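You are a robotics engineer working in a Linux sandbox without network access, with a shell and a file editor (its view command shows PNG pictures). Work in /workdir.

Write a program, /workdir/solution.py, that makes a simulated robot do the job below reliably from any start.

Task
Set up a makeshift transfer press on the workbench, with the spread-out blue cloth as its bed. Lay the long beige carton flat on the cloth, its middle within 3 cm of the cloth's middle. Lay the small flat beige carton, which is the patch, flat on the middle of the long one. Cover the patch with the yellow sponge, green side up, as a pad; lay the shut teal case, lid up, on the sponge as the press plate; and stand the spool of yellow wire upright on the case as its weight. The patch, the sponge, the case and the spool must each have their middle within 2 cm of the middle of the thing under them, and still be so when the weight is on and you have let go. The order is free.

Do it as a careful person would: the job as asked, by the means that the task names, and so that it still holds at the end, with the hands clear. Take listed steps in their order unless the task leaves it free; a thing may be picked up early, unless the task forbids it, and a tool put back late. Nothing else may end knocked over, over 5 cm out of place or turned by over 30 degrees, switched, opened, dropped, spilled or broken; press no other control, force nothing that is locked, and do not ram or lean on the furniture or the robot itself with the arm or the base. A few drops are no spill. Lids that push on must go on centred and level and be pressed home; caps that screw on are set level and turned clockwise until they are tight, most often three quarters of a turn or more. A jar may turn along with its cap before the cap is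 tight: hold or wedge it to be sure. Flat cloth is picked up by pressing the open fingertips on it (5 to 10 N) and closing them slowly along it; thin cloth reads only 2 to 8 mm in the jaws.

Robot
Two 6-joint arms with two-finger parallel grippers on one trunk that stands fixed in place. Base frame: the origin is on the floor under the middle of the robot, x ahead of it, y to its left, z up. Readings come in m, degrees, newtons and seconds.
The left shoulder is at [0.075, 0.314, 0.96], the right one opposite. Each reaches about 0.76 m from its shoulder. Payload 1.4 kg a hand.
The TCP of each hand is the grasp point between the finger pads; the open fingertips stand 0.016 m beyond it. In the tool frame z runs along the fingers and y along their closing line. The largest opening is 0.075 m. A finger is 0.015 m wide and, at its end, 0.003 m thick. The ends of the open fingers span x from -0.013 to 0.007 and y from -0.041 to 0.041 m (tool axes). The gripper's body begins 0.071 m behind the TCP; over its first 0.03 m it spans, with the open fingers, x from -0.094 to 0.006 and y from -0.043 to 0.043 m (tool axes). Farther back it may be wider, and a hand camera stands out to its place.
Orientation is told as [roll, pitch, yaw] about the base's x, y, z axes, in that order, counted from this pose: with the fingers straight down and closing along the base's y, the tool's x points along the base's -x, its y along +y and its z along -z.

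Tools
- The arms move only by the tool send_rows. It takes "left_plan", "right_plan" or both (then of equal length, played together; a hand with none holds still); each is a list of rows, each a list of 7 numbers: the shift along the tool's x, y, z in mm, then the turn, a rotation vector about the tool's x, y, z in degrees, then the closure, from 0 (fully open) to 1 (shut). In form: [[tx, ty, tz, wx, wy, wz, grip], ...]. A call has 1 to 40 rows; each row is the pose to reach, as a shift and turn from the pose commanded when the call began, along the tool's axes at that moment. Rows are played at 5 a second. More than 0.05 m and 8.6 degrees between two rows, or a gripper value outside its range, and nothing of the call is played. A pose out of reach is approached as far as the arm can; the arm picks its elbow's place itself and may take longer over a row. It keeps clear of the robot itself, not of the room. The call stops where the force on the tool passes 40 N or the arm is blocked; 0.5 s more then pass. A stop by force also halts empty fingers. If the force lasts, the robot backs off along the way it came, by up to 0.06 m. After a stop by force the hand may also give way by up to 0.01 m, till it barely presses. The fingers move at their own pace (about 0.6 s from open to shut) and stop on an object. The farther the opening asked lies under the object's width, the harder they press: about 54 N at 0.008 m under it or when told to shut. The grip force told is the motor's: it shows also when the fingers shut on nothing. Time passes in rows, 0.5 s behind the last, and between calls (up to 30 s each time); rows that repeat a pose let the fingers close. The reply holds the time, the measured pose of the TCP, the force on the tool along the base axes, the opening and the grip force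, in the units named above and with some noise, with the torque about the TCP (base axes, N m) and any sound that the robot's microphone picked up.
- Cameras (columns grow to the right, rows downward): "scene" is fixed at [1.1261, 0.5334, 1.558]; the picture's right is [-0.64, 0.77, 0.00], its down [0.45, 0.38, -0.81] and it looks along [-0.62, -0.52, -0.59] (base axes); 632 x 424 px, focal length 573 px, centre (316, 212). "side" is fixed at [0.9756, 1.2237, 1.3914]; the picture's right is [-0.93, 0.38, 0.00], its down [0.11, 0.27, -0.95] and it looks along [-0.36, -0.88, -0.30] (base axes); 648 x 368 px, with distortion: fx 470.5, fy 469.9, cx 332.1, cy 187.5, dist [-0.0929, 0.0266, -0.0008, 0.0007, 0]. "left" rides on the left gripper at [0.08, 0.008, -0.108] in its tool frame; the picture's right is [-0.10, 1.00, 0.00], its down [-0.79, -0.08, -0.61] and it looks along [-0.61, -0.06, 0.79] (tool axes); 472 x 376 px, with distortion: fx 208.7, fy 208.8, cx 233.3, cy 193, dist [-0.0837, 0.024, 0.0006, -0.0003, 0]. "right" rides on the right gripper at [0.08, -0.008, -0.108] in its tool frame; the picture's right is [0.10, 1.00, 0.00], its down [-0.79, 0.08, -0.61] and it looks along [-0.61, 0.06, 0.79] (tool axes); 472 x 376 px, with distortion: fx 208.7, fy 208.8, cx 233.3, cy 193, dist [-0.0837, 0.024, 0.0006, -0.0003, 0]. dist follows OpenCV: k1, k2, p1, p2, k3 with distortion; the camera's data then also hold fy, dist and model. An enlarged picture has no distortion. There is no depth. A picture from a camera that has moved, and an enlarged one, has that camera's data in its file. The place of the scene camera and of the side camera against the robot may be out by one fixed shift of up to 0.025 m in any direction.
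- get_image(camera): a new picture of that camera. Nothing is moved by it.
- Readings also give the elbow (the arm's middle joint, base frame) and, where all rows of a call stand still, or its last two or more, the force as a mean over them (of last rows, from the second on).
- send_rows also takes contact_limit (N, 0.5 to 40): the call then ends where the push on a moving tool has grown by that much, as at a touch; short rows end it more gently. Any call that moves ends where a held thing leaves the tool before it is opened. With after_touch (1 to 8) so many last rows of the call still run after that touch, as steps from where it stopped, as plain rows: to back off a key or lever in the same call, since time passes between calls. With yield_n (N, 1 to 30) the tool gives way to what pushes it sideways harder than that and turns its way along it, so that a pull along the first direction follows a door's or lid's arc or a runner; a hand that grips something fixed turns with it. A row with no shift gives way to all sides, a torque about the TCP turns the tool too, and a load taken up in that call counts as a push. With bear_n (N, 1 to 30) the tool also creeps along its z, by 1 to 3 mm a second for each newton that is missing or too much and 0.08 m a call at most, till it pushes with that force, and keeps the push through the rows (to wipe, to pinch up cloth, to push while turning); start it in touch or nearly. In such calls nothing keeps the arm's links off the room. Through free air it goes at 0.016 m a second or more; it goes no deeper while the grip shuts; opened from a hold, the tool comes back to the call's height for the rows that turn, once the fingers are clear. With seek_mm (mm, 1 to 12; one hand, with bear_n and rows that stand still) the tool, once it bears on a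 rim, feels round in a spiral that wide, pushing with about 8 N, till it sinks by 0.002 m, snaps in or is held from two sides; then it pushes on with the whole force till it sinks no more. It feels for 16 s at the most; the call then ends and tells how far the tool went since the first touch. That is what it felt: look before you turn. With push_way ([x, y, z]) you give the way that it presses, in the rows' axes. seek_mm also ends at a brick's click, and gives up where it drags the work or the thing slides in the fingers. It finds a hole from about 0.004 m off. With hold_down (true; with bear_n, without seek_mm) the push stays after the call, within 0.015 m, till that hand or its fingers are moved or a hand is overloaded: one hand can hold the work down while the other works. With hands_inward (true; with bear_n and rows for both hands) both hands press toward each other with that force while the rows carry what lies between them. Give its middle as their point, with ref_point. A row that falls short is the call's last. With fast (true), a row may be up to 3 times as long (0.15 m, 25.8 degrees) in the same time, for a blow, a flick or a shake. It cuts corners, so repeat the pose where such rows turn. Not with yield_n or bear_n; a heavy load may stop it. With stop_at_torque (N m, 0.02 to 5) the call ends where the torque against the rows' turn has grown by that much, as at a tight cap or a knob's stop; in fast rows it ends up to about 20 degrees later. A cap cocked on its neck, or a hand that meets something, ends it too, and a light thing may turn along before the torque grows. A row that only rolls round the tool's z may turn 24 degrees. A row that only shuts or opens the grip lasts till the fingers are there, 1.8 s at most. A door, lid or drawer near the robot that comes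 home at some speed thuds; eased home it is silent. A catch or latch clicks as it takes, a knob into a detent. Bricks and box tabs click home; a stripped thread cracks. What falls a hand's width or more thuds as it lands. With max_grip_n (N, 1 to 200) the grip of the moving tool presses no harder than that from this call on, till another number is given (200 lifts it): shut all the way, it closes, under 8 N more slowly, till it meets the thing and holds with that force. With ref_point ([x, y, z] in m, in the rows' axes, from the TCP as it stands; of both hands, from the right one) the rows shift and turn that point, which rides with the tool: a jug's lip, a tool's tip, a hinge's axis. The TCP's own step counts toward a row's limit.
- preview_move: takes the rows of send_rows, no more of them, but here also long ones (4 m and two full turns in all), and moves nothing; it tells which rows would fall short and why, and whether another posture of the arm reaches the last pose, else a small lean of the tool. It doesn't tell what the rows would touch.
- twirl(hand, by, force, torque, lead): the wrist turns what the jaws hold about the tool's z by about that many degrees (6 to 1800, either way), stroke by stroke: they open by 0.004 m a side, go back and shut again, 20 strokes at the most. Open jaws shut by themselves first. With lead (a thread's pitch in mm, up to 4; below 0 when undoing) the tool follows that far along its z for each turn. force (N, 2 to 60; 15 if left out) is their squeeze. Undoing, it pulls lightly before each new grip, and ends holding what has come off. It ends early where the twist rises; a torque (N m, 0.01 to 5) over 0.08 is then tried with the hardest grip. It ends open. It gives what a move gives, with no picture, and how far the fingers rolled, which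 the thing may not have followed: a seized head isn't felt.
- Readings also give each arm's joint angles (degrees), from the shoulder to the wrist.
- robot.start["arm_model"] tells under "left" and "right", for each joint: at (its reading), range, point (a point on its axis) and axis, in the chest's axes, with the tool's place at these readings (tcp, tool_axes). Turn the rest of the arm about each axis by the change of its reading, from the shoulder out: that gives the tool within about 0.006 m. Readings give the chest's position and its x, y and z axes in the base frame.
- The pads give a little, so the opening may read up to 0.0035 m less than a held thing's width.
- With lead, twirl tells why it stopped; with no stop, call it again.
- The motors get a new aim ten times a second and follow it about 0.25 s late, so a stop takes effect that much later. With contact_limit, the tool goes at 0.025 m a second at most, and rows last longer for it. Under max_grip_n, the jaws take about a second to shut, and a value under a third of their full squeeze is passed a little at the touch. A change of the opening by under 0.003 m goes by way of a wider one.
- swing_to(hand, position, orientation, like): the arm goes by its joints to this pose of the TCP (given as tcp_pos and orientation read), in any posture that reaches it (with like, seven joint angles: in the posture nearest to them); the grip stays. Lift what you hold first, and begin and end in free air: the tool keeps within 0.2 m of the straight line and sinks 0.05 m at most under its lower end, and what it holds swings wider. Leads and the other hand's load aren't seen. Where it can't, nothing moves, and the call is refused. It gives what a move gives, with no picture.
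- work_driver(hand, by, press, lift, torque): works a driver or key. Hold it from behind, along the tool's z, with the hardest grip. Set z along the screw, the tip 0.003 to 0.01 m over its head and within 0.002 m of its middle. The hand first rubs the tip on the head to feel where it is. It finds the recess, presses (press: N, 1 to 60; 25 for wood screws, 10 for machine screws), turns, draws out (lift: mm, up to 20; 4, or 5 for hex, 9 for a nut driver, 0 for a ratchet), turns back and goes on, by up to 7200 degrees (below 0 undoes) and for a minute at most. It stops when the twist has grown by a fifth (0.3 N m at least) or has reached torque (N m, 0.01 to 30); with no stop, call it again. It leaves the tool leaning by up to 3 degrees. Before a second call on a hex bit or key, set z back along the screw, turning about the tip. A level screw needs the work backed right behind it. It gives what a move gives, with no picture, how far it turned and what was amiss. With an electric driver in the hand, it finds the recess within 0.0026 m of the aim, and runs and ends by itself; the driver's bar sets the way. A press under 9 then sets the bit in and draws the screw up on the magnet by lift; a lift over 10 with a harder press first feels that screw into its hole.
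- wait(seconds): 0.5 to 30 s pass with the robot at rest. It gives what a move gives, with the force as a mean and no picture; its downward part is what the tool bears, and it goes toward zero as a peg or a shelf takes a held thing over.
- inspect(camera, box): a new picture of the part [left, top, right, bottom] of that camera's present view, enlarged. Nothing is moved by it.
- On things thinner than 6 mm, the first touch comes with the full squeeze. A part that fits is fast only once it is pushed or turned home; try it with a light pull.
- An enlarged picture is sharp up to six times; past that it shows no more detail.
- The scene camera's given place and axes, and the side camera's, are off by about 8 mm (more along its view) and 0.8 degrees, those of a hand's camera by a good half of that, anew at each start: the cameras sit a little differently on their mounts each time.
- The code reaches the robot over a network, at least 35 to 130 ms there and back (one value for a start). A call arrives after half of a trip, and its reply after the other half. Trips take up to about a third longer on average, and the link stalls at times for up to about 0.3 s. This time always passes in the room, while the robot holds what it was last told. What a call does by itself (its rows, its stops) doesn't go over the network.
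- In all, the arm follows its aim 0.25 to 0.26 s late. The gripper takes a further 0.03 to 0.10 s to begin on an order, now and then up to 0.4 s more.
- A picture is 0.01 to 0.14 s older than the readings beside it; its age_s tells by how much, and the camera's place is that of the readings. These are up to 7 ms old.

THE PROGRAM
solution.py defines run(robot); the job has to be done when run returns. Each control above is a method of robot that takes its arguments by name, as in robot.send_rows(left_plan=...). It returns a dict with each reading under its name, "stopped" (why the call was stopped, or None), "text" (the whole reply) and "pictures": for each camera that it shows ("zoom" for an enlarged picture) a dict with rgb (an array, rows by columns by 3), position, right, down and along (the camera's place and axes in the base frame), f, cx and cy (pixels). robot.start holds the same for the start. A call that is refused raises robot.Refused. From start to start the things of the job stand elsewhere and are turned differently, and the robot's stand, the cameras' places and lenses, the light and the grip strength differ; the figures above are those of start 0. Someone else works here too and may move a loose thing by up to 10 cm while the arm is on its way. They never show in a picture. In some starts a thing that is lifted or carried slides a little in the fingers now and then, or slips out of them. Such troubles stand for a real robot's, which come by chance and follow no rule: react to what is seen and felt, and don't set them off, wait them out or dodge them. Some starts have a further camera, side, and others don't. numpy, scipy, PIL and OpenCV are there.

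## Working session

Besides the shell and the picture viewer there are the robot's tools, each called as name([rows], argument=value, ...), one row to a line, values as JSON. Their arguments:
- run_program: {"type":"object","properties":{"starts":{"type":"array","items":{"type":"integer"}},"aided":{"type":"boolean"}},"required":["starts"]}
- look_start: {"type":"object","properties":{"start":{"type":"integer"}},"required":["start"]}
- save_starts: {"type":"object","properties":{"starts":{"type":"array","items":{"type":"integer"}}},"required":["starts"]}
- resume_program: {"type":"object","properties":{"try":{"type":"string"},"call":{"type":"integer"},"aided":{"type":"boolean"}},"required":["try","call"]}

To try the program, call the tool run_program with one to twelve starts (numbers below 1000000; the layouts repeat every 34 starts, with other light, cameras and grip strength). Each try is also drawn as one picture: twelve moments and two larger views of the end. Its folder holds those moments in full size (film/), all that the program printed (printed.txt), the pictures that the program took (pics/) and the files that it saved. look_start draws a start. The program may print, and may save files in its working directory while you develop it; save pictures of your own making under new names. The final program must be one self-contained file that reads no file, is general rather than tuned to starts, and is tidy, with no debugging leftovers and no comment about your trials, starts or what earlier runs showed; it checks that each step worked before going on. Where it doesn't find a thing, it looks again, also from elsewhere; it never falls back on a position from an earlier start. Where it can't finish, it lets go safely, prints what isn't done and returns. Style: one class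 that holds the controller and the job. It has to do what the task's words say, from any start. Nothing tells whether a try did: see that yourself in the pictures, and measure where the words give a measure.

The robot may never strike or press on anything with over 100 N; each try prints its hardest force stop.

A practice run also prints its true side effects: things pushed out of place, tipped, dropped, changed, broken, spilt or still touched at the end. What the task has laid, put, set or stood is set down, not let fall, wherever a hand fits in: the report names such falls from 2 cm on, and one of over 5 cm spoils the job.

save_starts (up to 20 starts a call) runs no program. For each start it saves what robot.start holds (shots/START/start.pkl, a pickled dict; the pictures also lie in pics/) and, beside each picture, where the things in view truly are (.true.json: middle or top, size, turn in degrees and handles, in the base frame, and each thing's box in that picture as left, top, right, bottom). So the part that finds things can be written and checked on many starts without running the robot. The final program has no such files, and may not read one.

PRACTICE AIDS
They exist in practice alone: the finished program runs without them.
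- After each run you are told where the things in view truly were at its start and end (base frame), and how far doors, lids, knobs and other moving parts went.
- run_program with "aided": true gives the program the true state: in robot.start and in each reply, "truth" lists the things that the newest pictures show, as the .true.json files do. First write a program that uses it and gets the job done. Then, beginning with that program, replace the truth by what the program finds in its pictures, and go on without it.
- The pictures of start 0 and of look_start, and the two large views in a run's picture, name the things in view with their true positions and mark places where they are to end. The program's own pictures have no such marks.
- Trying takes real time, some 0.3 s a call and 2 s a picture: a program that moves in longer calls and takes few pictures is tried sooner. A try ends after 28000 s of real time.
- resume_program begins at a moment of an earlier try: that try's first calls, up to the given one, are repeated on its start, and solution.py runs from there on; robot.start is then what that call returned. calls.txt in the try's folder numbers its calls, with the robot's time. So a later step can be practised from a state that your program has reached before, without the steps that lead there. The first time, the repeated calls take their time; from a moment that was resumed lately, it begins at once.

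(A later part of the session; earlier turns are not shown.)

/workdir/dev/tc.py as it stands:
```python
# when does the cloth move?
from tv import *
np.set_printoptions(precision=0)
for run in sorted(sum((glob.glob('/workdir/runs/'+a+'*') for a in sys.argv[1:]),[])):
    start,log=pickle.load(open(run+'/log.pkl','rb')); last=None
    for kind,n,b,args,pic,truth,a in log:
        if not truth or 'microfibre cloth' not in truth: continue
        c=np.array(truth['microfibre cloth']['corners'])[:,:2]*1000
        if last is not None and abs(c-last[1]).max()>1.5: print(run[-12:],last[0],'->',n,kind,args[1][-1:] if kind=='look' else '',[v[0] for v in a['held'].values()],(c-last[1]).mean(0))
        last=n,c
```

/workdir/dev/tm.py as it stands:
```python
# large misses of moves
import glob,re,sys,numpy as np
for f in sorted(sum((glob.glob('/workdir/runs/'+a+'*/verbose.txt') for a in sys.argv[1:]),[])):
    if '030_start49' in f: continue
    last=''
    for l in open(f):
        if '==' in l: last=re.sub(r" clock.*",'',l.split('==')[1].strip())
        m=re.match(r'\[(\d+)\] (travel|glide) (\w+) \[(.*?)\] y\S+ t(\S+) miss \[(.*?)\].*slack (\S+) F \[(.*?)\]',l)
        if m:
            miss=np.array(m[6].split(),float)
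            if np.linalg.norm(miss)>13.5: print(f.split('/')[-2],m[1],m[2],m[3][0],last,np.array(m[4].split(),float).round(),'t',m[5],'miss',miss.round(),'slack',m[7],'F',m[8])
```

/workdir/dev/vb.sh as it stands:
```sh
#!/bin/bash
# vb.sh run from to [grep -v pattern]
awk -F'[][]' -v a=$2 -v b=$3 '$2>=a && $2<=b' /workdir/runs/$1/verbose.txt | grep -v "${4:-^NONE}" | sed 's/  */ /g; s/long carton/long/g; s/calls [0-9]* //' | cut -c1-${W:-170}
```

```bash
cd /workdir/dev; python tm.py 036; python tc.py 036; for r in 230 240 220 224 234; do echo "== $r"; cat ../runs/036_start$r/printed.txt; grep -n -B7 "pick RAISED" ../runs/036_start$r/verbose.txt | sed 's/  */ /g' | cut -c1-170 | head -24; done
```

```text
036_start213 47 glide r pick ['long carton'] [ 704. -115.  946.] t 52.0 miss [ -3.  -2. -17.] slack 3 F -2.9, 0.0, -1.1
036_start220 48 glide l put ['left', True] [460. -36. 982.] t 47.2 miss [ -4.   5. -13.] slack 98 F 1.0, 0.0, -2.8
036_start220 160 glide l put ['left', True] [488. -61. 987.] t 46.3 miss [ 5. -5. 12.] slack 74 F 0.1, -1.1, 4.0
036_start230 84 travel l put ['left', True] [ 430. -123.  958.] t 48.7 miss [ -2.   0. -15.] slack 74 F -2.1, 1.9, -2.2
036_start240 28 travel l put ['left', True] [ 457. -155.  959.] t 52.3 miss [ -8.   6. -13.] slack 51 F 3.0, -2.8, 0.3
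036_start220 41 -> 50 look ['long carton'] [] [ 1. -1.]
036_start226 42 -> 48 look ['case'] [] [ 0. -0.]
== 230
Looking again: the fingers did not get a good hold of the long carton
The press is set up.
20-[17] long carton [740.2 41.5 900. ] y-0 t0.0 TRUE [743. 38. 908.] y180 t0
21-[21] glide left [669.8 44.7 946. ] y175 t54.0 miss [-0.5 0.7 1. ] calls 4 slack 4 F [3.5, -2.1, -2.2] gap 0.0749
22-[23] look left True err [-3.9 8.7 -9.3] [-0. 1.4 0. ] {'long carton': 0.96}
23-[23] long carton [740.2 41.5 900. ] y-0 t0.0 TRUE [743. 38. 908.] y180 t0
24-[23] grip left (0.0,) 0.0749 0.0
25-[27] glide left [683.6 42.5 921.1] y175 t54.0 miss [-2.5 1.4 6.1] calls 4 slack -1 F [-3.6, 1.8, 0.8] gap 0.0749
26-[28] grip left (1.0, 30) 0.0 32.4
27:[28] pick RAISED Setback('the fingers did not get a good hold of the long carton')
== 240
Looking again: the right arm was stopped
Looking again: the patch is not where it was
The press is set up.
56-[53] grip right (0.0, 10) 0.075 0.1
57-[54] travel right [525.1 31.5 999.1] y-161 t42.0 miss [-1.6 -1. 1. ] calls 1 slack 13 F [-6.4, -6.1, -3.4] gap 0.075
58-[56] look right True err [-9. -3.4 -0. ] [-0.2 -0.6 0.2] {'patch': 0.8}
59-[56] patch [555.3 42.1 900. ] y110 t0.0 TRUE [559. 43. 906.] y110 t0
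60-[57] glide right [543.1 37.6 942. ] y-160 t42.0 miss [-0.8 0. -0.9] calls 1 slack 20 F [-6.6, -4.0, 0.1] gap 0.075
61-[59] look right False err [-9. -3.4 -0. ] [-0.2 -0.6 0.2] {'patch': 0.28}
62-[59] patch [555.3 42.1 900. ] y110 t0.0 TRUE [624. 49. 906.] y116 t0
63:[59] pick RAISED Setback('the patch is not where it was')
== 220
Looking again: the long carton is not where it was
The press is set up.
17-[14] grip left (0.0, 10) 0.0748 0.1
18-[15] travel left [627.5 156. 999.6] y180 t42.0 miss [0.5 1.9 5.1] calls 1 slack 9 F [-0.4, 0.8, -1.0] gap 0.0748
19-[17] look left True err [ 2.8 8.5 -2. ] [ 0.3 0.5 -0.3] {'long carton': 0.98}
20-[17] long carton [659.5 155.9 900. ] y-2 t0.0 TRUE [646. 146. 908.] y180 t0
21-[18] glide left [645.4 156.5 946. ] y178 t42.0 miss [-1.2 -0.1 -1.4] calls 1 slack 20 F [-0.3, 0.2, 1.5] gap 0.0748
22-[20] look left False err [ 2.8 8.5 -2. ] [ 0.3 0.5 -0.3] {'long carton': 0.3}
23-[20] long carton [659.5 155.9 900. ] y-2 t0.0 TRUE [703. 171. 908.] y180 t0
24:[20] pick RAISED Setback('the long carton is not where it was')
== 224
Looking again: the patch is not where it was
The press is set up.
51-[48] grip left (0.0, 10) 0.0748 0.0
52-[49] travel left [685.6 214. 997.9] y167 t52.0 miss [ 0. -0.8 2.7] calls 1 slack 11 F [-9.4, 1.9, -3.8] gap 0.0748
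53-[51] look left True err [-4.5 16.6 -2.4] [-0.5 2. 0.5] {'patch': 0.95}
54-[51] patch [722.7 205.7 900. ] y5 t0.0 TRUE [725. 192. 906.] y5 t0
55-[52] glide left [707. 208.8 942. ] y169 t52.0 miss [-0.6 1.1 -2.9] calls 1 slack 17 F [-2.8, 1.5, 1.3] gap 0.0748
56-[54] look left False err [-4.5 16.6 -2.4] [-0.5 2. 0.5] {'patch': 0.06}
57-[54] patch [722.7 205.7 900. ] y5 t0.0 TRUE [671. 158. 906.] y6 t0
58:[54] pick RAISED Setback('the patch is not where it was')
== 234
Looking again: the long carton is not where it was
Looking again: the long carton slipped out of the fingers
The press is set up.
18-[25] grip left (0.0, 10) 0.0749 0.0
19-[26] travel left [575.3 362.9 999.6] y-135 t42.0 miss [-3. -0.9 4.6] calls 1 slack 42 F [-3.4, -0.1, -0.7] gap 0.0749
20-[28] look left True err [-1. 4.8 5. ] [-0.4 0.6 0.3] {'long carton': 0.99}
21-[28] long carton [598. 385.5 900. ] y47 t0.0 TRUE [594. 376. 908.] y225 t0
22-[29] glide left [588.5 375.1 946. ] y-133 t42.0 miss [ 1.9 -0.2 -0.5] calls 1 slack 58 F [2.8, -0.6, 3.2] gap 0.0749
23-[31] look left False err [-1. 4.8 5. ] [-0.4 0.6 0.3] {'long carton': 0.11}
24-[31] long carton [598. 385.5 900. ] y47 t0.0 TRUE [622. 329. 908.] y228 t0
25:[31] pick RAISED Setback('the long carton is not where it was')
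```

```bash
cd /workdir; cat runs/0[2-9]*/printed.txt | sort | uniq -c | sort -rn | head -30; ls -d runs/0[2-9]* | wc -l; grep -l "slipped" runs/0[2-9]*/printed.txt | while read f; do echo $f $(grep slipped $f | sed 's/Looking again: the //; s/ slipped.*/;/'); done
```

```text
     46 The press is set up.
      7 Looking again: the long carton is not where it was
      6 Looking again: the long carton lies otherwise than thought
      5 Looking again: the right arm was stopped
      5 Looking again: the patch is not where it was
      4 Traceback (most recent call last):
      4 Looking again: the fingers did not get a good hold of the patch
      4 Looking again: the fingers did not get a good hold of the long carton
      4   File "<frozen runpy>", line 88, in _run_code
      4   File "<frozen runpy>", line 203, in _run_module_as_main
      3 spool 5 tilt 62 lean -26 [-30.  60.   0.] [0. 0. 0.] []
      3 Looking again: the long carton slipped out of the fingers
      3 Looking again: the case is not where it was
      3     ~~~~~~~~~^^^^^^^^^^^^^^^^^^^^^^^^^^
      3     try: r = f(p, *a, **k)
      3     self.send(hand, np.array(commands))
      3     raise Setback(f"the {hand} arm was stopped")
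      3              ~^^^^^^^^^^^^
      2 long carton 2.2 tilt 44 lean 20 [-30.   0.   0.] [-2.  0.  0.] []
      2 Looking again: the spool slipped out of the fingers
      2 Looking again: the patch slipped out of the fingers
      2 <run_path>.Setback: the left arm was stopped
      2   File "solution.py", line 611, in follow
      2   File "solution.py", line 591, in send
      2   File "solution.py", line 1356, in run
      2   File "solution.py", line 1305, in g
      2     ~~~~~~~~~~~^^^^^^^^^^^^^^^^^^^^^^^^^^^^^^^^^^^^^^^^^^^^^^^^^^^^^^^
      2     ~~~~~~~^^^^^^^^^^^^^^^^^^^^^^^^^^^^^^^^^^^^^^
77
runs/030_start54/printed.txt spool;
runs/032_start27/printed.txt case;
runs/032_start49/printed.txt patch; patch;
runs/033_start202/printed.txt long carton;
runs/033_start206/printed.txt long carton;
runs/036_start214/printed.txt spool;
runs/036_start234/printed.txt long carton;
```

run_program(starts=[213,240,94,77,215,216,217,218,221,223,227,228], aided=true)

```text
start 213: the program ran to its end; ended at 337 s after 193 calls; force stops 0; side effects: none; picture: runs/037_start213/film.png
truly, at the start (base frame, m): test leads carton middle [0.758, -0.146, 0.908], turned 90.0 degrees; microfibre cloth middle [0.474, -0.369, 0.903], its own corners [[0.654, -0.524, 0.903], [0.627, -0.201, 0.904], [0.305, -0.221, 0.903], [0.331, -0.543, 0.905]], 100% lying open; bits carton middle [0.543, -0.17, 0.906], turned -28.0 degrees; sponge middle [0.503, -0.675, 0.916]; teal bit case middle [0.447, -0.145, 0.908], turned 90.0 degrees; small yellow wire spool middle [0.662, -0.707, 0.92], turned 59.0 degrees; bit case lid middle [0.447, -0.145, 0.921], turned 90.0 degrees
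truly, at the end (base frame, m): test leads carton middle [0.481, -0.372, 0.913], turned 74.0 degrees; microfibre cloth middle [0.474, -0.369, 0.903], its own corners [[0.654, -0.524, 0.903], [0.627, -0.201, 0.904], [0.305, -0.221, 0.903], [0.331, -0.543, 0.905]], 100% lying open; bits carton middle [0.478, -0.374, 0.927], turned -94.0 degrees; sponge middle [0.477, -0.371, 0.948]; teal bit case middle [0.476, -0.376, 0.972], turned 85.0 degrees; small yellow wire spool middle [0.471, -0.376, 1.01], turned 87.0 degrees; bit case lid middle [0.476, -0.376, 0.985], turned 85.0 degrees
truly, parts that move: right steel bench drawer slides from 0 (shut) to 415 (open) mm: 0 at the start, 0 to 0 on the way, 0 at the end
The press is set up.

start 240: the program ran to its end; ended at 298 s after 175 calls; force stops 0; side effects: none; picture: runs/037_start240/film.png
truly, at the start (base frame, m): test leads carton middle [0.685, 0.03, 0.908], turned 90.0 degrees; microfibre cloth middle [0.474, -0.169, 0.903], its own corners [[0.654, -0.324, 0.903], [0.627, -0.001, 0.904], [0.305, -0.021, 0.903], [0.331, -0.343, 0.905]], 100% lying open; bits carton middle [0.559, 0.043, 0.906], turned 20.0 degrees; sponge middle [0.405, -0.496, 0.916]; teal bit case middle [0.463, 0.055, 0.908], turned 90.0 degrees; small yellow wire spool middle [0.717, -0.323, 0.92], turned 107.0 degrees; bit case lid middle [0.463, 0.055, 0.921], turned 90.0 degrees
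truly, at the end (base frame, m): test leads carton middle [0.481, -0.175, 0.913], turned 45.0 degrees; microfibre cloth middle [0.474, -0.169, 0.903], its own corners [[0.654, -0.324, 0.903], [0.627, -0.001, 0.904], [0.305, -0.021, 0.903], [0.331, -0.343, 0.905]], 100% lying open; bits carton middle [0.481, -0.176, 0.927], turned 16.0 degrees; sponge middle [0.482, -0.174, 0.948]; teal bit case middle [0.484, -0.177, 0.972], turned 105.0 degrees; small yellow wire spool middle [0.482, -0.172, 1.01], turned 122.0 degrees; bit case lid middle [0.484, -0.177, 0.985], turned 105.0 degrees
truly, parts that move: right steel bench drawer slides from 0 (shut) to 415 (open) mm: 0 at the start, 0 to 0 on the way, 0 at the end
The press is set up.

start 94: the program ran to its end; ended at 312 s after 198 calls; force stops 0; side effects: none; picture: runs/037_start94/film.png
truly, at the start (base frame, m): test leads carton middle [0.743, 0.038, 0.908], turned 90.0 degrees; microfibre cloth middle [0.474, -0.169, 0.903], its own corners [[0.654, -0.324, 0.903], [0.627, -0.001, 0.904], [0.305, -0.021, 0.903], [0.331, -0.343, 0.905]], 100% lying open; bits carton middle [0.629, 0.037, 0.906], turned 179.0 degrees; sponge middle [0.358, -0.431, 0.916]; teal bit case middle [0.45, 0.055, 0.908], turned 90.0 degrees; small yellow wire spool middle [0.691, -0.368, 0.92], turned -149.0 degrees; bit case lid middle [0.45, 0.055, 0.921], turned 90.0 degrees
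truly, at the end (base frame, m): test leads carton middle [0.477, -0.168, 0.913], turned 46.0 degrees; microfibre cloth middle [0.474, -0.169, 0.903], its own corners [[0.654, -0.324, 0.903], [0.627, -0.001, 0.904], [0.305, -0.021, 0.903], [0.331, -0.343, 0.905]], 100% lying open; bits carton middle [0.478, -0.167, 0.927], turned -162.0 degrees; sponge middle [0.481, -0.166, 0.948]; teal bit case middle [0.48, -0.169, 0.972], turned 109.0 degrees; small yellow wire spool middle [0.481, -0.165, 1.01], turned -123.0 degrees; bit case lid middle [0.48, -0.169, 0.985], turned 109.0 degrees
truly, parts that move: right steel bench drawer slides from 0 (shut) to 415 (open) mm: 0 at the start, 0 to 0 on the way, 0 at the end
The press is set up.

start 77: the program ran to its end; ended at 287 s after 162 calls; force stops 0; side effects: none; picture: runs/037_start77/film.png
truly, at the start (base frame, m): test leads carton middle [0.758, -0.146, 0.908], turned 90.0 degrees; microfibre cloth middle [0.474, -0.369, 0.903], its own corners [[0.654, -0.524, 0.903], [0.627, -0.201, 0.904], [0.305, -0.221, 0.903], [0.331, -0.543, 0.905]], 100% lying open; bits carton middle [0.543, -0.17, 0.906], turned -28.0 degrees; sponge middle [0.503, -0.675, 0.916]; teal bit case middle [0.447, -0.145, 0.908], turned 90.0 degrees; small yellow wire spool middle [0.662, -0.707, 0.92], turned 59.0 degrees; bit case lid middle [0.447, -0.145, 0.921], turned 90.0 degrees
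truly, at the end (base frame, m): test leads carton middle [0.475, -0.369, 0.913], turned 81.0 degrees; microfibre cloth middle [0.474, -0.369, 0.903], its own corners [[0.654, -0.524, 0.903], [0.627, -0.201, 0.904], [0.305, -0.221, 0.903], [0.331, -0.543, 0.905]], 100% lying open; bits carton middle [0.476, -0.369, 0.927], turned -96.0 degrees; sponge middle [0.478, -0.368, 0.948]; teal bit case middle [0.478, -0.369, 0.972], turned 81.0 degrees; small yellow wire spool middle [0.475, -0.367, 1.01], turned 84.0 degrees; bit case lid middle [0.478, -0.369, 0.985], turned 81.0 degrees
truly, parts that move: right steel bench drawer slides from 0 (shut) to 415 (open) mm: 0 at the start, 0 to 0 on the way, 0 at the end
The press is set up.

start 215: the program ran to its end; ended at 253 s after 155 calls; force stops 0; side effects: none; picture: runs/037_start215/film.png
truly, at the start (base frame, m): test leads carton middle [0.668, 0.135, 0.908], turned 90.0 degrees; microfibre cloth middle [0.474, -0.069, 0.903], its own corners [[0.654, -0.224, 0.903], [0.627, 0.099, 0.904], [0.305, 0.079, 0.903], [0.331, -0.243, 0.905]], 100% lying open; bits carton middle [0.536, 0.132, 0.906], turned 45.0 degrees; sponge middle [0.414, -0.314, 0.916]; teal bit case middle [0.453, 0.155, 0.908], turned 90.0 degrees; small yellow wire spool middle [0.75, -0.354, 0.92], turned -23.0 degrees; bit case lid middle [0.453, 0.155, 0.921], turned 90.0 degrees
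truly, at the end (base frame, m): test leads carton middle [0.478, -0.067, 0.913], turned 47.0 degrees; microfibre cloth middle [0.474, -0.069, 0.903], its own corners [[0.654, -0.224, 0.903], [0.627, 0.099, 0.904], [0.305, 0.079, 0.903], [0.331, -0.243, 0.905]], 100% lying open; bits carton middle [0.476, -0.065, 0.927], turned 48.0 degrees; sponge middle [0.476, -0.063, 0.948]; teal bit case middle [0.476, -0.067, 0.972], turned 48.0 degrees; small yellow wire spool middle [0.473, -0.064, 1.01], turned 11.0 degrees; bit case lid middle [0.476, -0.067, 0.985], turned 48.0 degrees
truly, parts that move: right steel bench drawer slides from 0 (shut) to 415 (open) mm: 0 at the start, 0 to 0 on the way, 0 at the end
The press is set up.

start 216: the program ran to its end; ended at 271 s after 162 calls; force stops 0; side effects: none; picture: runs/037_start216/film.png
truly, at the start (base frame, m): test leads carton middle [0.671, 0.139, 0.908], turned 90.0 degrees; microfibre cloth middle [0.474, -0.069, 0.903], its own corners [[0.654, -0.224, 0.903], [0.627, 0.099, 0.904], [0.305, 0.079, 0.903], [0.331, -0.243, 0.905]], 100% lying open; bits carton middle [0.532, 0.129, 0.906], turned 163.0 degrees; sponge middle [0.381, -0.353, 0.916]; teal bit case middle [0.438, 0.155, 0.908], turned 90.0 degrees; small yellow wire spool middle [0.69, -0.316, 0.92], turned -95.0 degrees; bit case lid middle [0.438, 0.155, 0.921], turned 90.0 degrees; right steel bench drawer middle [0.721, 0.016, 0.778], slid to 0.0 (shut 0.0, open 0.415)
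truly, at the end (base frame, m): test leads carton middle [0.474, -0.069, 0.913], turned 48.0 degrees; microfibre cloth middle [0.475, -0.068, 0.903], its own corners [[0.653, -0.22, 0.903], [0.628, 0.101, 0.904], [0.311, 0.081, 0.903], [0.331, -0.241, 0.906]], 100% lying open; bits carton middle [0.477, -0.067, 0.927], turned 136.0 degrees; sponge middle [0.477, -0.066, 0.949]; teal bit case middle [0.479, -0.069, 0.972], turned 48.0 degrees; small yellow wire spool middle [0.475, -0.067, 1.01], turned -69.0 degrees; bit case lid middle [0.479, -0.069, 0.985], turned 48.0 degrees
truly, parts that move: right steel bench drawer slides from 0 (shut) to 415 (open) mm: 0 at the start, 0 to 0 on the way, 0 at the end
The press is set up.

start 217: the program ran to its end; ended at 262 s after 164 calls; force stops 0; side effects: none; picture: runs/037_start217/film.png
truly, at the start (base frame, m): test leads carton middle [0.694, 0.196, 0.908], turned 90.0 degrees; microfibre cloth middle [0.574, -0.069, 0.903], its own corners [[0.754, -0.224, 0.903], [0.727, 0.099, 0.904], [0.405, 0.079, 0.903], [0.431, -0.243, 0.905]], 100% lying open; bits carton middle [0.572, 0.138, 0.906], turned 141.0 degrees; sponge middle [0.51, -0.316, 0.916]; teal bit case middle [0.484, 0.155, 0.908], turned 90.0 degrees; small yellow wire spool middle [0.708, -0.325, 0.92], turned -30.0 degrees; bit case lid middle [0.484, 0.155, 0.921], turned 90.0 degrees
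truly, at the end (base frame, m): test leads carton middle [0.577, -0.065, 0.913], turned 57.0 degrees; microfibre cloth middle [0.574, -0.069, 0.903], its own corners [[0.754, -0.224, 0.903], [0.727, 0.099, 0.904], [0.405, 0.079, 0.903], [0.431, -0.243, 0.905]], 100% lying open; bits carton middle [0.575, -0.065, 0.927], turned 145.0 degrees; sponge middle [0.577, -0.062, 0.949]; teal bit case middle [0.578, -0.066, 0.972], turned 56.0 degrees; small yellow wire spool middle [0.575, -0.063, 1.01], turned 0.0 degrees; bit case lid middle [0.578, -0.066, 0.985], turned 56.0 degrees
truly, parts that move: right steel bench drawer slides from 0 (shut) to 415 (open) mm: 0 at the start, 0 to 0 on the way, 0 at the end
The press is set up.

start 218: the program ran to its end; ended at 368 s after 213 calls; force stops 0; side effects: none; picture: runs/037_start218/film.png
truly, at the start (base frame, m): test leads carton middle [0.769, 0.167, 0.908], turned 90.0 degrees; microfibre cloth middle [0.474, -0.069, 0.903], its own corners [[0.654, -0.224, 0.903], [0.627, 0.099, 0.904], [0.305, 0.079, 0.903], [0.331, -0.243, 0.905]], 100% lying open; bits carton middle [0.519, 0.129, 0.906], turned -43.0 degrees; sponge middle [0.381, -0.292, 0.916]; teal bit case middle [0.414, 0.155, 0.908], turned 90.0 degrees; small yellow wire spool middle [0.679, -0.322, 0.92], turned 134.0 degrees; bit case lid middle [0.414, 0.155, 0.921], turned 90.0 degrees
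truly, at the end (base frame, m): test leads carton middle [0.467, -0.073, 0.913], turned 48.0 degrees; microfibre cloth middle [0.474, -0.069, 0.903], its own corners [[0.654, -0.224, 0.903], [0.627, 0.099, 0.904], [0.305, 0.079, 0.903], [0.331, -0.243, 0.905]], 100% lying open; bits carton middle [0.468, -0.076, 0.927], turned -62.0 degrees; sponge middle [0.469, -0.075, 0.948]; teal bit case middle [0.468, -0.076, 0.972], turned 48.0 degrees; small yellow wire spool middle [0.474, -0.072, 1.01], turned 158.0 degrees; bit case lid middle [0.468, -0.076, 0.985], turned 48.0 degrees
truly, parts that move: right steel bench drawer slides from 0 (shut) to 415 (open) mm: 0 at the start, 0 to 0 on the way, 0 at the end
Looking again: the fingers did not get a good hold of the long carton
Looking again: the patch slipped out of the fingers
The press is set up.

start 221: the program ran to its end; ended at 334 s after 207 calls; force stops 0; side effects: none; picture: runs/037_start221/film.png
truly, at the start (base frame, m): test leads carton middle [0.705, 0.19, 0.908], turned 90.0 degrees; microfibre cloth middle [0.574, -0.069, 0.903], its own corners [[0.754, -0.224, 0.903], [0.727, 0.099, 0.904], [0.405, 0.079, 0.903], [0.431, -0.243, 0.905]], 100% lying open; bits carton middle [0.551, 0.149, 0.906], turned -137.0 degrees; sponge middle [0.611, -0.372, 0.916]; teal bit case middle [0.478, 0.155, 0.908], turned 90.0 degrees; small yellow wire spool middle [0.737, -0.387, 0.92], turned 163.0 degrees; bit case lid middle [0.478, 0.155, 0.921], turned 90.0 degrees
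truly, at the end (base frame, m): test leads carton middle [0.579, -0.068, 0.913], turned 57.0 degrees; microfibre cloth middle [0.575, -0.069, 0.903], its own corners [[0.754, -0.224, 0.903], [0.727, 0.099, 0.904], [0.405, 0.079, 0.903], [0.431, -0.243, 0.905]], 100% lying open; bits carton middle [0.578, -0.068, 0.927], turned -151.0 degrees; sponge middle [0.58, -0.065, 0.948]; teal bit case middle [0.582, -0.067, 0.972], turned 118.0 degrees; small yellow wire spool middle [0.579, -0.066, 1.01], turned -154.0 degrees; bit case lid middle [0.582, -0.067, 0.985], turned 118.0 degrees
truly, parts that move: right steel bench drawer slides from 0 (shut) to 415 (open) mm: 0 at the start, 0 to 0 on the way, 0 at the end
The press is set up.

start 223: the program ran to its end; ended at 266 s after 165 calls; force stops 0; side effects: none; picture: runs/037_start223/film.png
truly, at the start (base frame, m): test leads carton middle [0.666, 0.141, 0.908], turned 90.0 degrees; microfibre cloth middle [0.474, -0.069, 0.903], its own corners [[0.654, -0.224, 0.903], [0.627, 0.099, 0.904], [0.305, 0.079, 0.903], [0.331, -0.243, 0.905]], 100% lying open; bits carton middle [0.405, 0.188, 0.906], turned -169.0 degrees; sponge middle [0.447, -0.352, 0.916]; teal bit case middle [0.325, 0.155, 0.908], turned 90.0 degrees; small yellow wire spool middle [0.601, -0.306, 0.92], turned 120.0 degrees; bit case lid middle [0.325, 0.155, 0.921], turned 90.0 degrees; insulating tape middle [0.855, -0.161, 0.909], turned 90.0 degrees; pliers middle [0.781, 0.014, 0.908], turned 120.0 degrees
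truly, at the end (base frame, m): test leads carton middle [0.474, -0.067, 0.913], turned 47.0 degrees; microfibre cloth middle [0.474, -0.069, 0.903], its own corners [[0.654, -0.224, 0.903], [0.627, 0.099, 0.904], [0.305, 0.079, 0.903], [0.331, -0.243, 0.905]], 100% lying open; bits carton middle [0.476, -0.069, 0.927], turned 137.0 degrees; sponge middle [0.475, -0.071, 0.948]; teal bit case middle [0.477, -0.071, 0.972], turned 47.0 degrees; small yellow wire spool middle [0.478, -0.068, 1.01], turned 152.0 degrees; bit case lid middle [0.477, -0.071, 0.985], turned 47.0 degrees
truly, parts that move: right steel bench drawer slides from 0 (shut) to 415 (open) mm: 0 at the start, 0 to 0 on the way, 0 at the end
The press is set up.

start 227: the program ran to its end; ended at 264 s after 172 calls; force stops 0; side effects: none; picture: runs/037_start227/film.png
truly, at the start (base frame, m): test leads carton middle [0.708, 0.135, 0.908], turned 90.0 degrees; microfibre cloth middle [0.524, -0.069, 0.903], its own corners [[0.704, -0.224, 0.903], [0.677, 0.099, 0.904], [0.355, 0.079, 0.903], [0.381, -0.243, 0.905]], 100% lying open; bits carton middle [0.556, 0.163, 0.906], turned -31.0 degrees; sponge middle [0.513, -0.35, 0.916]; teal bit case middle [0.478, 0.155, 0.908], turned 90.0 degrees; small yellow wire spool middle [0.635, -0.337, 0.92], turned 89.0 degrees; bit case lid middle [0.478, 0.155, 0.921], turned 90.0 degrees
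truly, at the end (base frame, m): test leads carton middle [0.527, -0.07, 0.913], turned 49.0 degrees; microfibre cloth middle [0.524, -0.069, 0.903], its own corners [[0.704, -0.224, 0.903], [0.677, 0.099, 0.904], [0.355, 0.079, 0.903], [0.381, -0.243, 0.905]], 100% lying open; bits carton middle [0.524, -0.068, 0.927], turned -41.0 degrees; sponge middle [0.525, -0.067, 0.948]; teal bit case middle [0.524, -0.07, 0.972], turned 49.0 degrees; small yellow wire spool middle [0.529, -0.065, 1.01], turned 124.0 degrees; bit case lid middle [0.524, -0.07, 0.985], turned 49.0 degrees
truly, parts that move: right steel bench drawer slides from 0 (shut) to 415 (open) mm: 0 at the start, 0 to 0 on the way, 0 at the end
The press is set up.

start 228: the program ran to its end; ended at 255 s after 163 calls; force stops 0; side effects: none; picture: runs/037_start228/film.png
truly, at the start (base frame, m): test leads carton middle [0.7, 0.16, 0.908], turned 90.0 degrees; microfibre cloth middle [0.474, -0.069, 0.903], its own corners [[0.654, -0.224, 0.903], [0.627, 0.099, 0.904], [0.305, 0.079, 0.903], [0.331, -0.243, 0.905]], 100% lying open; bits carton middle [0.578, 0.175, 0.906], turned 84.0 degrees; sponge middle [0.602, -0.373, 0.916]; teal bit case middle [0.452, 0.155, 0.908], turned 90.0 degrees; small yellow wire spool middle [0.724, -0.291, 0.92], turned 164.0 degrees; bit case lid middle [0.452, 0.155, 0.921], turned 90.0 degrees
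truly, at the end (base frame, m): test leads carton middle [0.473, -0.071, 0.913], turned 49.0 degrees; microfibre cloth middle [0.474, -0.069, 0.903], its own corners [[0.654, -0.224, 0.903], [0.627, 0.099, 0.904], [0.305, 0.079, 0.903], [0.331, -0.243, 0.905]], 100% lying open; bits carton middle [0.47, -0.07, 0.927], turned 48.0 degrees; sponge middle [0.469, -0.069, 0.948]; teal bit case middle [0.471, -0.072, 0.972], turned 47.0 degrees; small yellow wire spool middle [0.47, -0.071, 1.01], turned -161.0 degrees; bit case lid middle [0.471, -0.072, 0.985], turned 47.0 degrees
truly, parts that move: right steel bench drawer slides from 0 (shut) to 415 (open) mm: 0 at the start, 0 to 0 on the way, 0 at the end
The press is set up.
```

```bash
cd /workdir; grep -c leant runs/037*/verbose.txt | grep -v ":0"; dev/vb.sh 037_start218 14 75 "spool\|sponge\|case"; cd dev; python tm.py 037; python tc.py 037
```

```text
[14] travel left [ 695.3 169.2 1001.1] y175 t54.0 miss [-2.9 -0.5 3.4] slack 5 F [5.9, -1.0, 2.5] gap 0.0754
[16] look left True err [ 2.2 -1.4 11.9] [ 2.3 -3.3 -3.1] {'long': 0.98}
[16] long [784.2 165.5 900. ] y-3 t0.0 TRUE [769. 167. 908.] y180 t0
[19] glide left [717.1 170.4 946. ] y172 t56.0 miss [-1. -0.7 1.1] slack 8 F [9.2, -1.3, 1.6] gap 0.0754
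[21] look left True err [4.6 4.2 9.7] [ 3. -3.8 -4.1] {'long': 1.0}
[21] long [784.2 165.5 900. ] y-3 t0.0 TRUE [769. 167. 908.] y180 t0
[21] grip left (0.0,) 0.0754 0.0
[25] glide left [727.5 169.4 920.8] y172 t56.0 miss [-2. 0.2 9.8] slack 3 F [-13.3, 4.0, -1.8] gap 0.0754
[26] grip left (1.0, 30) 0.0 28.6
[26] pick RAISED Setback('the fingers did not get a good hold of the long')
[26] move RAISED Setback('the fingers did not get a good hold of the long')
[27] grip left (0.0,) 0.075 0.1
[29] glide left [709.4 173.2 992.1] y172 t57.3 miss [-1.8 0.3 4.7] slack 2 F [-7.2, 2.0, -2.0] gap 0.075
[30] travel left [ 310. 298.4 1080. ] y180 t28.0 miss [-0.4 -1.5 -4.5] slack 25 F [3.1, -2.6, 2.6] gap 0.075
[31] survey [485.3 -70.7] [0.474, -0.069, 0.903] []
[31] long [784.9 164.8 900. ] y0 t0.0 TRUE [770. 166. 908.] y180 t0
[31] patch [532. 128.7 900. ] y47 t0.0 TRUE [519. 129. 906.] y47 t0
[31] == move ['long'] clock 60.4 real 62
[31] == slide ['long'] clock 60.4 real 63
[32] grip left (1.0, 10) 0.0 1.8
[33] travel left [ 678.2 150.1 1007.3] y112 t65.0 miss [ 1.3 -0.3 1.9] slack 34 F [-7.1, 4.8, -0.9] gap 0.0
[35] look left True err [1.4 9.3 5.9] [-0.5 -5.9 -6.1] {'long': 0.99}
[35] long [784.9 164.8 900. ] y-4 t0.0 TRUE [770. 166. 908.] y180 t0
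[36] glide left [705. 161.6 946. ] y108 t65.0 miss [-2. -0.1 -2.9] slack 24 F [-6.2, 2.2, -0.2] gap 0.0
[38] look left True err [2.1 5.1 6. ] [-1. -5.8 -5.6] {'long': 0.96}
[38] long [784.9 164.8 900. ] y-4 t0.0 TRUE [770. 166. 908.] y180 t0
[40] glide left [713.4 162.6 930.3] y108 t65.0 miss [-0.6 0.4 -1.4] slack 22 F [3.2, -1.0, 1.2] gap 0.0
[42] glide left [668.2 161.8 977. ] y108 t66.3 miss [-4.1 0.9 -5.4] slack 53 F [7.4, -2.9, -1.1] gap 0.0
[43] travel left [ 310. 298.4 1080. ] y180 t28.0 miss [-4.2 -0.2 -0.2] slack 20 F [0.2, -1.3, -1.4] gap 0.0
[44] grip left (0.0,) 0.0742 0.0
[45] survey [484.7 -70.8] [0.474, -0.069, 0.903] []
[45] long [746.4 165.5 900. ] y-0 t0.0 TRUE [731. 167. 908.] y180 t0
[45] patch [532. 128.7 900. ] y47 t0.0 TRUE [519. 129. 906.] y47 t0
[45] == move ['long'] clock 96.5 real 93
[45] == pick ['long'] clock 96.5 real 93
[45] grip left (0.0, 10) 0.0742 0.0
[46] travel left [ 659. 172.2 1001.4] y170 t52.0 miss [3.8 1.3 3.4] slack 10 F [4.9, -0.9, 0.6] gap 0.0742
[49] look left True err [ 3.6 -0.9 11.5] [-0.5 -3.5 -6.1] {'long': 0.83}
[49] long [746.4 165.5 900. ] y1 t0.0 TRUE [731. 167. 908.] y180 t0
[50] glide left [680.2 167.4 946. ] y171 t49.0 miss [-1.6 0.5 -1.4] slack 14 F [-2.9, 1.3, 0.4] gap 0.0742
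[52] look left True err [ 5.8 -3.2 9.8] [-0.3 -3.8 -6.3] {'long': 0.92}
[52] long [746.4 165.5 900. ] y1 t0.0 TRUE [731. 167. 908.] y180 t0
[52] grip left (0.0,) 0.0742 0.0
[53] glide left [690.3 165.4 918.8] y171 t49.0 miss [ 1.1 -0.2 2. ] slack 14 F [-7.0, 1.4, -1.6] gap 0.0742
[54] grip left (1.0, 30) 0.0488 30.2
[56] glide left [690.9 166.1 956.8] y171 t49.6 miss [-3.6 2. 7. ] slack 3 F [-1.3, 0.0, -2.1] gap 0.0488
[56] == put ['left', True] clock 119.0 real 113
[57] travel left [443.2 -34.6 961.8] y139 t48.7 miss [-0.1 -3.2 -0.8] slack 122 F [4.4, -2.9, 0.6] gap 0.0488
[59] look left False err [ 5.8 -3.2 9.8] [-0.3 -3.8 -6.3] {}
[59] held long 0.69 [-22.6 0.3 57. ] [486.2 -76.4 940.4] y-42 t0.1 TRUE [470. -78. 945.] y136 t2
[60] glide left [440.9 -33. 940.6] y139 t48.7 miss [0.3 1.5 1.5] slack 134 F [3.8, -3.0, 0.9] gap 0.0488
[62] look left False err [ 5.8 -3.2 9.8] [-0.3 -3.8 -6.3] {}
[62] held long 0.76 [-22.7 0.4 56.9] [485.1 -69. 921.6] y-41 t0.2 TRUE [468. -71. 926.] y138 t1
[64] glide left [440.9 -33.1 934.5] y139 t48.7 miss [ 0.3 -0.2 -1.1] slack 137 F [0.1, 0.0, -1.5] gap 0.0488
[65] glide left [440.9 -33.1 924.5] y139 t48.7 miss [ 0.4 -0.6 4.8] slack 141 F [0.4, 0.1, 0.6] gap 0.0488
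[66] grip left (0.0,) 0.0749 0.1
[67] glide left [425.2 -19.5 989.5] y139 t49.7 miss [ 2.5 -2.4 3.7] slack 128 F [0.1, 0.1, -2.0] gap 0.0749
[69] look left True err [ 5.7 -3.8 9.4] [-0.8 -3.6 -5.8] {'long': 1.0}
[69] long [485.2 -71.5 906. ] y-42 t0.0 TRUE [468. -73. 913.] y137 t0
[70] travel left [ 310. 298.4 1080. ] y180 t28.0 miss [-2.9 -0. 3.6] slack 25 F [1.7, -1.4, -1.0] gap 0.0749
[72] survey [485. -70.8] [0.474, -0.069, 0.903] ['long']
[72] patch [532. 128.7 900. ] y47 t0.0 TRUE [519. 129. 906.] y47 t0
[72] long [480.6 -74.4 906. ] y-43 t0.0 TRUE [468. -73. 913.] y137 t0
[72] == move ['patch'] clock 144.1 real 145
[72] == pick ['patch'] clock 144.1 real 145
[72] grip right (0.0,) 0.075 0.1
[73] travel right [ 397. -118.2 1000. ] y-152 t24.0 miss [3.1 1.8 2.1] slack 64 F [-5.1, -4.4, -3.6] gap 0.075
037_start94 23 glide l pick ['long carton'] [661.  56. 946.] t 54.0 miss [ -1.  -0. -14.] slack 2 F 8.0, -3.5, -0.1
037_start216 48 -> 59 look ['long carton'] ['patch'] [2. 2.]
```

```bash
cd /workdir; for r in 030_start54 032_start27 032_start49 033_start202 033_start206 036_start214 036_start234 037_start218; do echo "== $r"; grep -n "RAISED.*slipped" runs/$r/verbose.txt | grep -v "move\|put \|pick " | cut -d: -f1 | while read n; do sed -n "$((n-4)),$((n+12))p" runs/$r/verbose.txt | grep -v "move RAISED\|put RAISED\|pick RAISED" | sed 's/  */ /g; s/long carton/long/g; s/calls [0-9]* //' | cut -c1-130; done; done
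```

```text
== 030_start54
[198] spool [ 709.2 -381.2 900. ] y65 t0.0 TRUE [ 714. -376. 920.] y268 t0
[199] glide right [ 703. -379.5 927.4] y165 t52.0 miss [-0.3 0.2 -0.2] slack 22 F [5.6, 0.1, 3.2] gap 0.0752
[200] grip right (1.0, 35) 0.054 32.5
[201] !! send_rows stopped in row 5 (right hand): the held thing left the tool; the commanded pose is now the measured one ['clock
[202] glide RAISED Setback('the spool slipped out of the fingers')
[203] grip right (0.0,) 0.0747 0.1
[204] glide right [ 682.9 -376.2 1023.6] y166 t51.9 miss [ 1.5 -0.1 -1.7] slack 3 F [-1.1, 0.2, 0.0] gap 0.0747
[205] travel right [ 340. -300.6 1080. ] y180 t28.0 miss [-0.6 -0.2 1.4] slack 34 F [2.4, 0.1, 0.9] gap 0.0747
[207] survey [570.4 -68.9] [0.575, -0.069, 0.903] ['long', 'patch', 'sponge', 'case']
[207] long [571.5 -65.4 906. ] y-25 t0.0 TRUE [576. -63. 913.] y155 t0
[207] patch [569.4 -67.7 922. ] y-26 t0.0 TRUE [574. -65. 927.] y-25 t0
[207] sponge [570.7 -65.8 934.4] y24 t0.6 TRUE [576. -64. 949.] y90 tNone
[207] case [567.3 -68.5 966.3] y-35 t0.5 TRUE [573. -66. 973.] y145 t0
[207] spool [ 704. -380.1 900. ] y59 t0.0 TRUE [ 709. -375. 920.] y-89 t0
[207] == move ['spool'] clock 320.7 real 571
== 032_start27
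[134] grip left (1.0, 25) 0.0497 25.9
[135] glide left [488.5 164.4 953.1] y180 t48.9 miss [-0.8 0.6 -0.9] slack 133 F [-1.0, 0.2, -2.6] gap 0.0497
[135] == put ['left', True] clock 229.0 real 478
[136] !! send_rows stopped in row 9 (left hand): the held thing left the tool; the commanded pose is now the measured one ['clock:
[137] travel RAISED Setback('the case slipped out of the fingers')
[138] grip left (0.0,) 0.0749 0.0
[139] glide left [ 491.8 160.7 1064.7] y178 t48.9 miss [-0.2 0.5 -0.8] slack 94 F [-2.6, 2.1, -2.4] gap 0.0749
[140] travel left [ 340. 301.2 1080. ] y-180 t28.0 miss [-0.7 -0.4 0.6] slack 30 F [1.1, -1.6, 1.8] gap 0.0749
[142] survey [550.5 -63.9] [0.524, -0.069, 0.903] ['long', 'patch', 'sponge']
[142] spool [ 677.8 -345.4 900. ] y25 t0.0 TRUE [ 652. -348. 920.] y150 t0
[142] long [549.7 -64.6 906. ] y-36 t0.0 TRUE [522. -70. 913.] y144 t0
[142] patch [549.8 -64.5 922. ] y55 t0.0 TRUE [521. -69. 927.] y54 t0
[142] sponge [553.9 -63.3 934.9] y22 t0.9 TRUE [526. -68. 949.] y90 tNone
[142] case [506. 162.7 900. ] y173 t0.0 TRUE [479. 154. 908.] y173 t0
[142] == move ['case'] clock 239.3 real 494
== 032_start49
[63] grip left (1.0, 15) 0.0294 12.0
[64] glide left [552.2 211.8 953.8] y-177 t42.4 miss [-1.6 0.7 -3.9] slack 90 F [-0.5, -0.5, -2.2] gap 0.0303
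[64] == put ['left', True] clock 124.5 real 217
[65] !! send_rows stopped in row 3 (left hand): the held thing left the tool; the commanded pose is now the measured one ['clock: 
[66] travel RAISED Setback('the patch slipped out of the fingers')
[67] grip left (0.0,) 0.0751 0.0
[68] glide left [ 550. 211.3 1026.2] y-177 t41.8 miss [-0.3 0.6 -0.2] slack 50 F [-9.4, 2.4, -4.6] gap 0.0751
[69] travel left [ 339.3 319.6 1080. ] y-176 t28.0 miss [ 0.5 -0.5 0.1] slack 34 F [2.5, -1.1, 2.6] gap 0.0751
[71] survey [506.2 -46.4] [0.524, -0.069, 0.903] ['long']
[71] case [480.9 180. 900. ] y-0 t0.0 TRUE [497. 155. 908.] y180 t0
[71] spool [ 630.3 -373.9 900. ] y35 t0.0 TRUE [ 647. -394. 920.] y67 t0
[71] sponge [ 427.4 -362.7 900. ] y-0 t0.0 TRUE [ 445. -384. 916.] y90 tNone
[71] long [511.5 -37. 906. ] y-32 t0.0 TRUE [527. -60. 913.] y149 t0
[71] patch [556.8 210.9 900. ] y10 t0.0 TRUE [571. 186. 906.] y10 t0
[71] == move ['patch'] clock 133.8 real 233
[77] patch [556.8 210.9 900. ] y8 t0.0 TRUE [571. 186. 906.] y10 t0
[78] glide left [551.5 210.9 919.1] y-180 t42.0 miss [-0.2 -0.2 0.1] slack 108 F [-0.8, -0.6, 1.7] gap 0.0751
[79] grip left (1.0, 15) 0.0296 12.4
[80] !! send_rows stopped in row 5 (left hand): the held thing left the tool; the commanded pose is now the measured one ['clock: 
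[81] glide RAISED Setback('the patch slipped out of the fingers')
[82] grip left (0.0,) 0.0749 0.1
[83] glide left [ 550.6 210.6 1010.4] y180 t41.5 miss [0.1 0.4 1.6] slack 61 F [-7.5, 1.3, -2.9] gap 0.0749
[84] travel left [ 339.3 319.6 1080. ] y-176 t28.0 miss [ 0.3 -0.6 -2.3] slack 34 F [2.5, -1.1, 1.8] gap 0.0749
[90] survey [506.7 -46.3] [0.524, -0.069, 0.903] ['long']
[90] case [480.8 179.9 900. ] y-0 t0.0 TRUE [497. 155. 908.] y180 t0
[90] spool [ 630.3 -374. 900. ] y35 t0.0 TRUE [ 647. -394. 920.] y67 t0
[90] sponge [ 427.4 -362.7 900. ] y-0 t0.0 TRUE [ 445. -384. 916.] y90 tNone
[90] long [511.5 -37. 906. ] y-32 t0.0 TRUE [527. -60. 913.] y149 t0
[90] patch [556.6 211.7 900. ] y-1 t0.0 TRUE [571. 187. 906.] y0 t0
[90] == move ['patch'] clock 160.0 real 276
== 033_start202
[20] long [679.3 167.4 900. ] y-2 t0.0 TRUE [666. 160. 908.] y180 t0
[22] glide left [659. 168. 919.6] y178 t42.0 miss [ 1.1 -0.3 -1.6] slack 18 F [6.4, -2.1, 2.5] gap 0.075
[23] grip left (1.0, 30) 0.0487 30.1
[24] !! send_rows stopped in row 5 (left hand): the held thing left the tool; the commanded pose is now the measured one ['clock: 
[25] glide RAISED Setback('the long slipped out of the fingers')
[26] grip left (0.0,) 0.0749 0.1
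[27] glide left [ 630.6 173.8 1010.2] y178 t41.0 miss [-0.6 -0. -3.4] slack 2 F [-5.4, 1.7, -2.1] gap 0.0749
[28] travel left [ 340. 300.4 1080. ] y-180 t28.0 miss [-0.6 0.7 2.6] slack 31 F [2.0, 0.0, 1.6] gap 0.0749
[29] survey [489. -64.5] [0.474, -0.069, 0.903] []
[29] spool [ 711.6 -257.9 900. ] y29 t0.0 TRUE [ 694. -262. 920.] y249 t0
[29] case [400.3 160.5 900. ] y-179 t0.0 TRUE [389. 155. 908.] y180 t0
[29] sponge [ 378.9 -334.4 900. ] y0 t0.0 TRUE [ 361. -336. 916.] y90 tNone
[29] patch [538.9 149.1 900. ] y11 t0.0 TRUE [526. 143. 906.] y10 t0
[29] long [672.5 168. 900. ] y0 t0.0 TRUE [659. 161. 908.] y180 t0
[29] == move ['long'] clock 52.6 real 64
== 033_start206
[53] grip left (1.0, 30) 0.0503 27.1
[55] glide left [640.1 31.8 951.5] y175 t49.3 miss [ 2.4 -2.1 -7.4] slack 4 F [4.6, -3.0, -0.5] gap 0.0499
[55] == put ['left', True] clock 83.6 real 130
[56] !! send_rows stopped in row 10 (left hand): the held thing left the tool; the commanded pose is now the measured one ['clock:
[57] travel RAISED Setback('the long slipped out of the fingers')
[58] grip left (0.0,) 0.0747 0.1
[59] glide left [ 586.9 16.2 1041.7] y172 t50.0 miss [ 1.6 -2.1 -5.7] slack 3 F [0.6, 0.3, -0.9] gap 0.0747
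[60] travel left [ 340. 299.4 1080. ] y180 t28.0 miss [-0.9 1.6 2.2] slack 30 F [3.6, -1.5, 1.8] gap 0.0747
[61] !! send_rows None ['clock: 97.8', 'right hand out of reach, approached as far as the arm can: row 2 (row 2: joint 4 at its en
[62] travel RAISED Setback('the right arm was stopped')
[63] travel right [ 266.2 -489.4 1080. ] y137 t28.0 miss [-27. 35.8 -11.8] slack 32 F [-2.0, 8.2, 0.0] gap 0.0745
[69] survey [ 481.5 -169. ] [0.473, -0.17, 0.903] []
[69] patch [567.8 42.6 900. ] y110 t0.0 TRUE [559. 43. 906.] y110 t0
[69] spool [ 726.5 -325.5 900. ] y40 t0.0 TRUE [ 717. -323. 920.] y197 t0
[69] sponge [ 411.7 -498.3 900. ] y-0 t0.0 TRUE [ 405. -496. 916.] y90 tNone
== 036_start214
[245] grip right (1.0, 35) 0.0545 33.0
[246] glide right [ 724.6 -241.4 958.3] y179 t55.3 miss [-0.5 0.7 -5.5] slack 3 F [11.0, 0.2, 0.0] gap 0.0545
[246] == put ['right', True] clock 407.4 real 448
[247] !! send_rows stopped in row 20 (right hand): the held thing left the tool; the commanded pose is now the measured one ['cloc
[248] travel RAISED Setback('the spool slipped out of the fingers')
[249] grip right (0.0,) 0.0752 0.0
[250] glide right [ 535.5 -154.2 1104.9] y-154 t56.8 miss [ 1. 0.4 -2.2] slack 74 F [-5.2, -2.0, -3.3] gap 0.0752
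[251] travel right [ 310. -299.8 1080. ] y-180 t28.0 miss [-1.7 0.3 1.3] slack 31 F [2.2, 1.1, 1.7] gap 0.0752
[253] survey [561.9 -50.4] [0.574, -0.069, 0.903] ['long', 'patch', 'sponge', 'case']
[253] long [561.4 -53. 906. ] y-36 t0.0 TRUE [575. -71. 913.] y144 t0
[253] patch [562. -51.4 922. ] y117 t0.0 TRUE [574. -70. 927.] y117 t0
[253] sponge [561.2 -48.8 934.3] y27 t0.5 TRUE [575. -67. 949.] y90 tNone
[253] case [563.9 -51.3 965.6] y-36 t0.6 TRUE [578. -69. 973.] y144 t0
[253] spool [ 578.8 -166.9 906. ] y50 t0.0 TRUE [ 592. -184. 925.] y-44 t0
[253] == move ['spool'] clock 420.3 real 463
== 036_start234
[48] grip left (1.0, 30) 0.0488 27.0
[49] glide left [623.6 335.1 952.9] y-129 t42.2 miss [-5.6 0.2 -6.6] slack 15 F [-11.8, 1.1, -4.8] gap 0.0488
[49] == put ['left', True] clock 69.1 real 82
[50] !! send_rows stopped in row 18 (left hand): the held thing left the tool; the commanded pose is now the measured one ['clock:
[51] travel RAISED Setback('the long slipped out of the fingers')
[52] grip left (0.0,) 0.0749 0.0
[53] glide left [ 613. 207.5 1025.1] y-158 t41.7 miss [-1. 0.3 1.8] slack 3 F [-4.6, 2.7, -2.1] gap 0.0749
[54] travel left [ 266.1 441.5 1080. ] y-146 t28.0 miss [-1.4 0.4 -5. ] slack 32 F [2.4, 0.2, 1.3] gap 0.0749
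[59] survey [531.1 -63.2] [0.526, -0.067, 0.903] []
[59] spool [ 833.5 -227.6 900. ] y14 t0.0 TRUE [ 832. -235. 920.] y-10 t0
[59] patch [424.2 143.8 900. ] y112 t0.0 TRUE [421. 134. 906.] y112 t0
[59] sponge [ 671. -222.9 900. ] y45 t0.0 TRUE [ 670. -231. 916.] y90 tNone
[59] case [371. 87.7 900. ] y48 t0.0 TRUE [366. 91. 908.] y225 t0
[59] long [627.7 272.9 900. ] y33 t0.0 TRUE [624. 264. 908.] y213 t0
[59] == move ['long'] clock 83.5 real 95
== 037_start218
[98] grip right (np.float64(0.2),) 0.0602 0.0
[99] glide right [527.5 125.1 918.6] y-141 t46.0 miss [-1.3 -0.2 -0.1] slack 25 F [2.7, 2.4, 2.6] gap 0.0602
[100] grip right (1.0, 15) 0.0296 12.0
[101] !! send_rows stopped in row 5 (right hand): the held thing left the tool; the commanded pose is now the measured one ['clock
[102] glide RAISED Setback('the patch slipped out of the fingers')
[103] grip right (0.0,) 0.075 0.0
[104] glide right [ 510.6 113.1 1011.2] y-141 t45.4 miss [0.8 0.1 4.6] slack 3 F [-2.6, -4.0, -2.4] gap 0.075
[105] travel right [ 310. -299.5 1080. ] y-180 t28.0 miss [-1.7 1. 3.4] slack 27 F [1.9, 1.8, 3.0] gap 0.075
[107] survey [485.4 -70.8] [0.474, -0.069, 0.903] ['long']
[107] spool [ 691.9 -326.3 900. ] y25 t0.0 TRUE [ 679. -322. 920.] y224 t0
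[107] case [425.2 156.3 900. ] y-0 t0.0 TRUE [414. 155. 908.] y180 t0
[107] sponge [ 391.4 -294.7 900. ] y-0 t0.0 TRUE [ 381. -292. 916.] y90 tNone
[107] long [480.7 -74.5 906. ] y-43 t0.0 TRUE [468. -73. 913.] y137 t0
[107] patch [530.7 131.4 900. ] y38 t0.0 TRUE [518. 132. 906.] y38 t0
[107] == move ['patch'] clock 196.7 real 187
```

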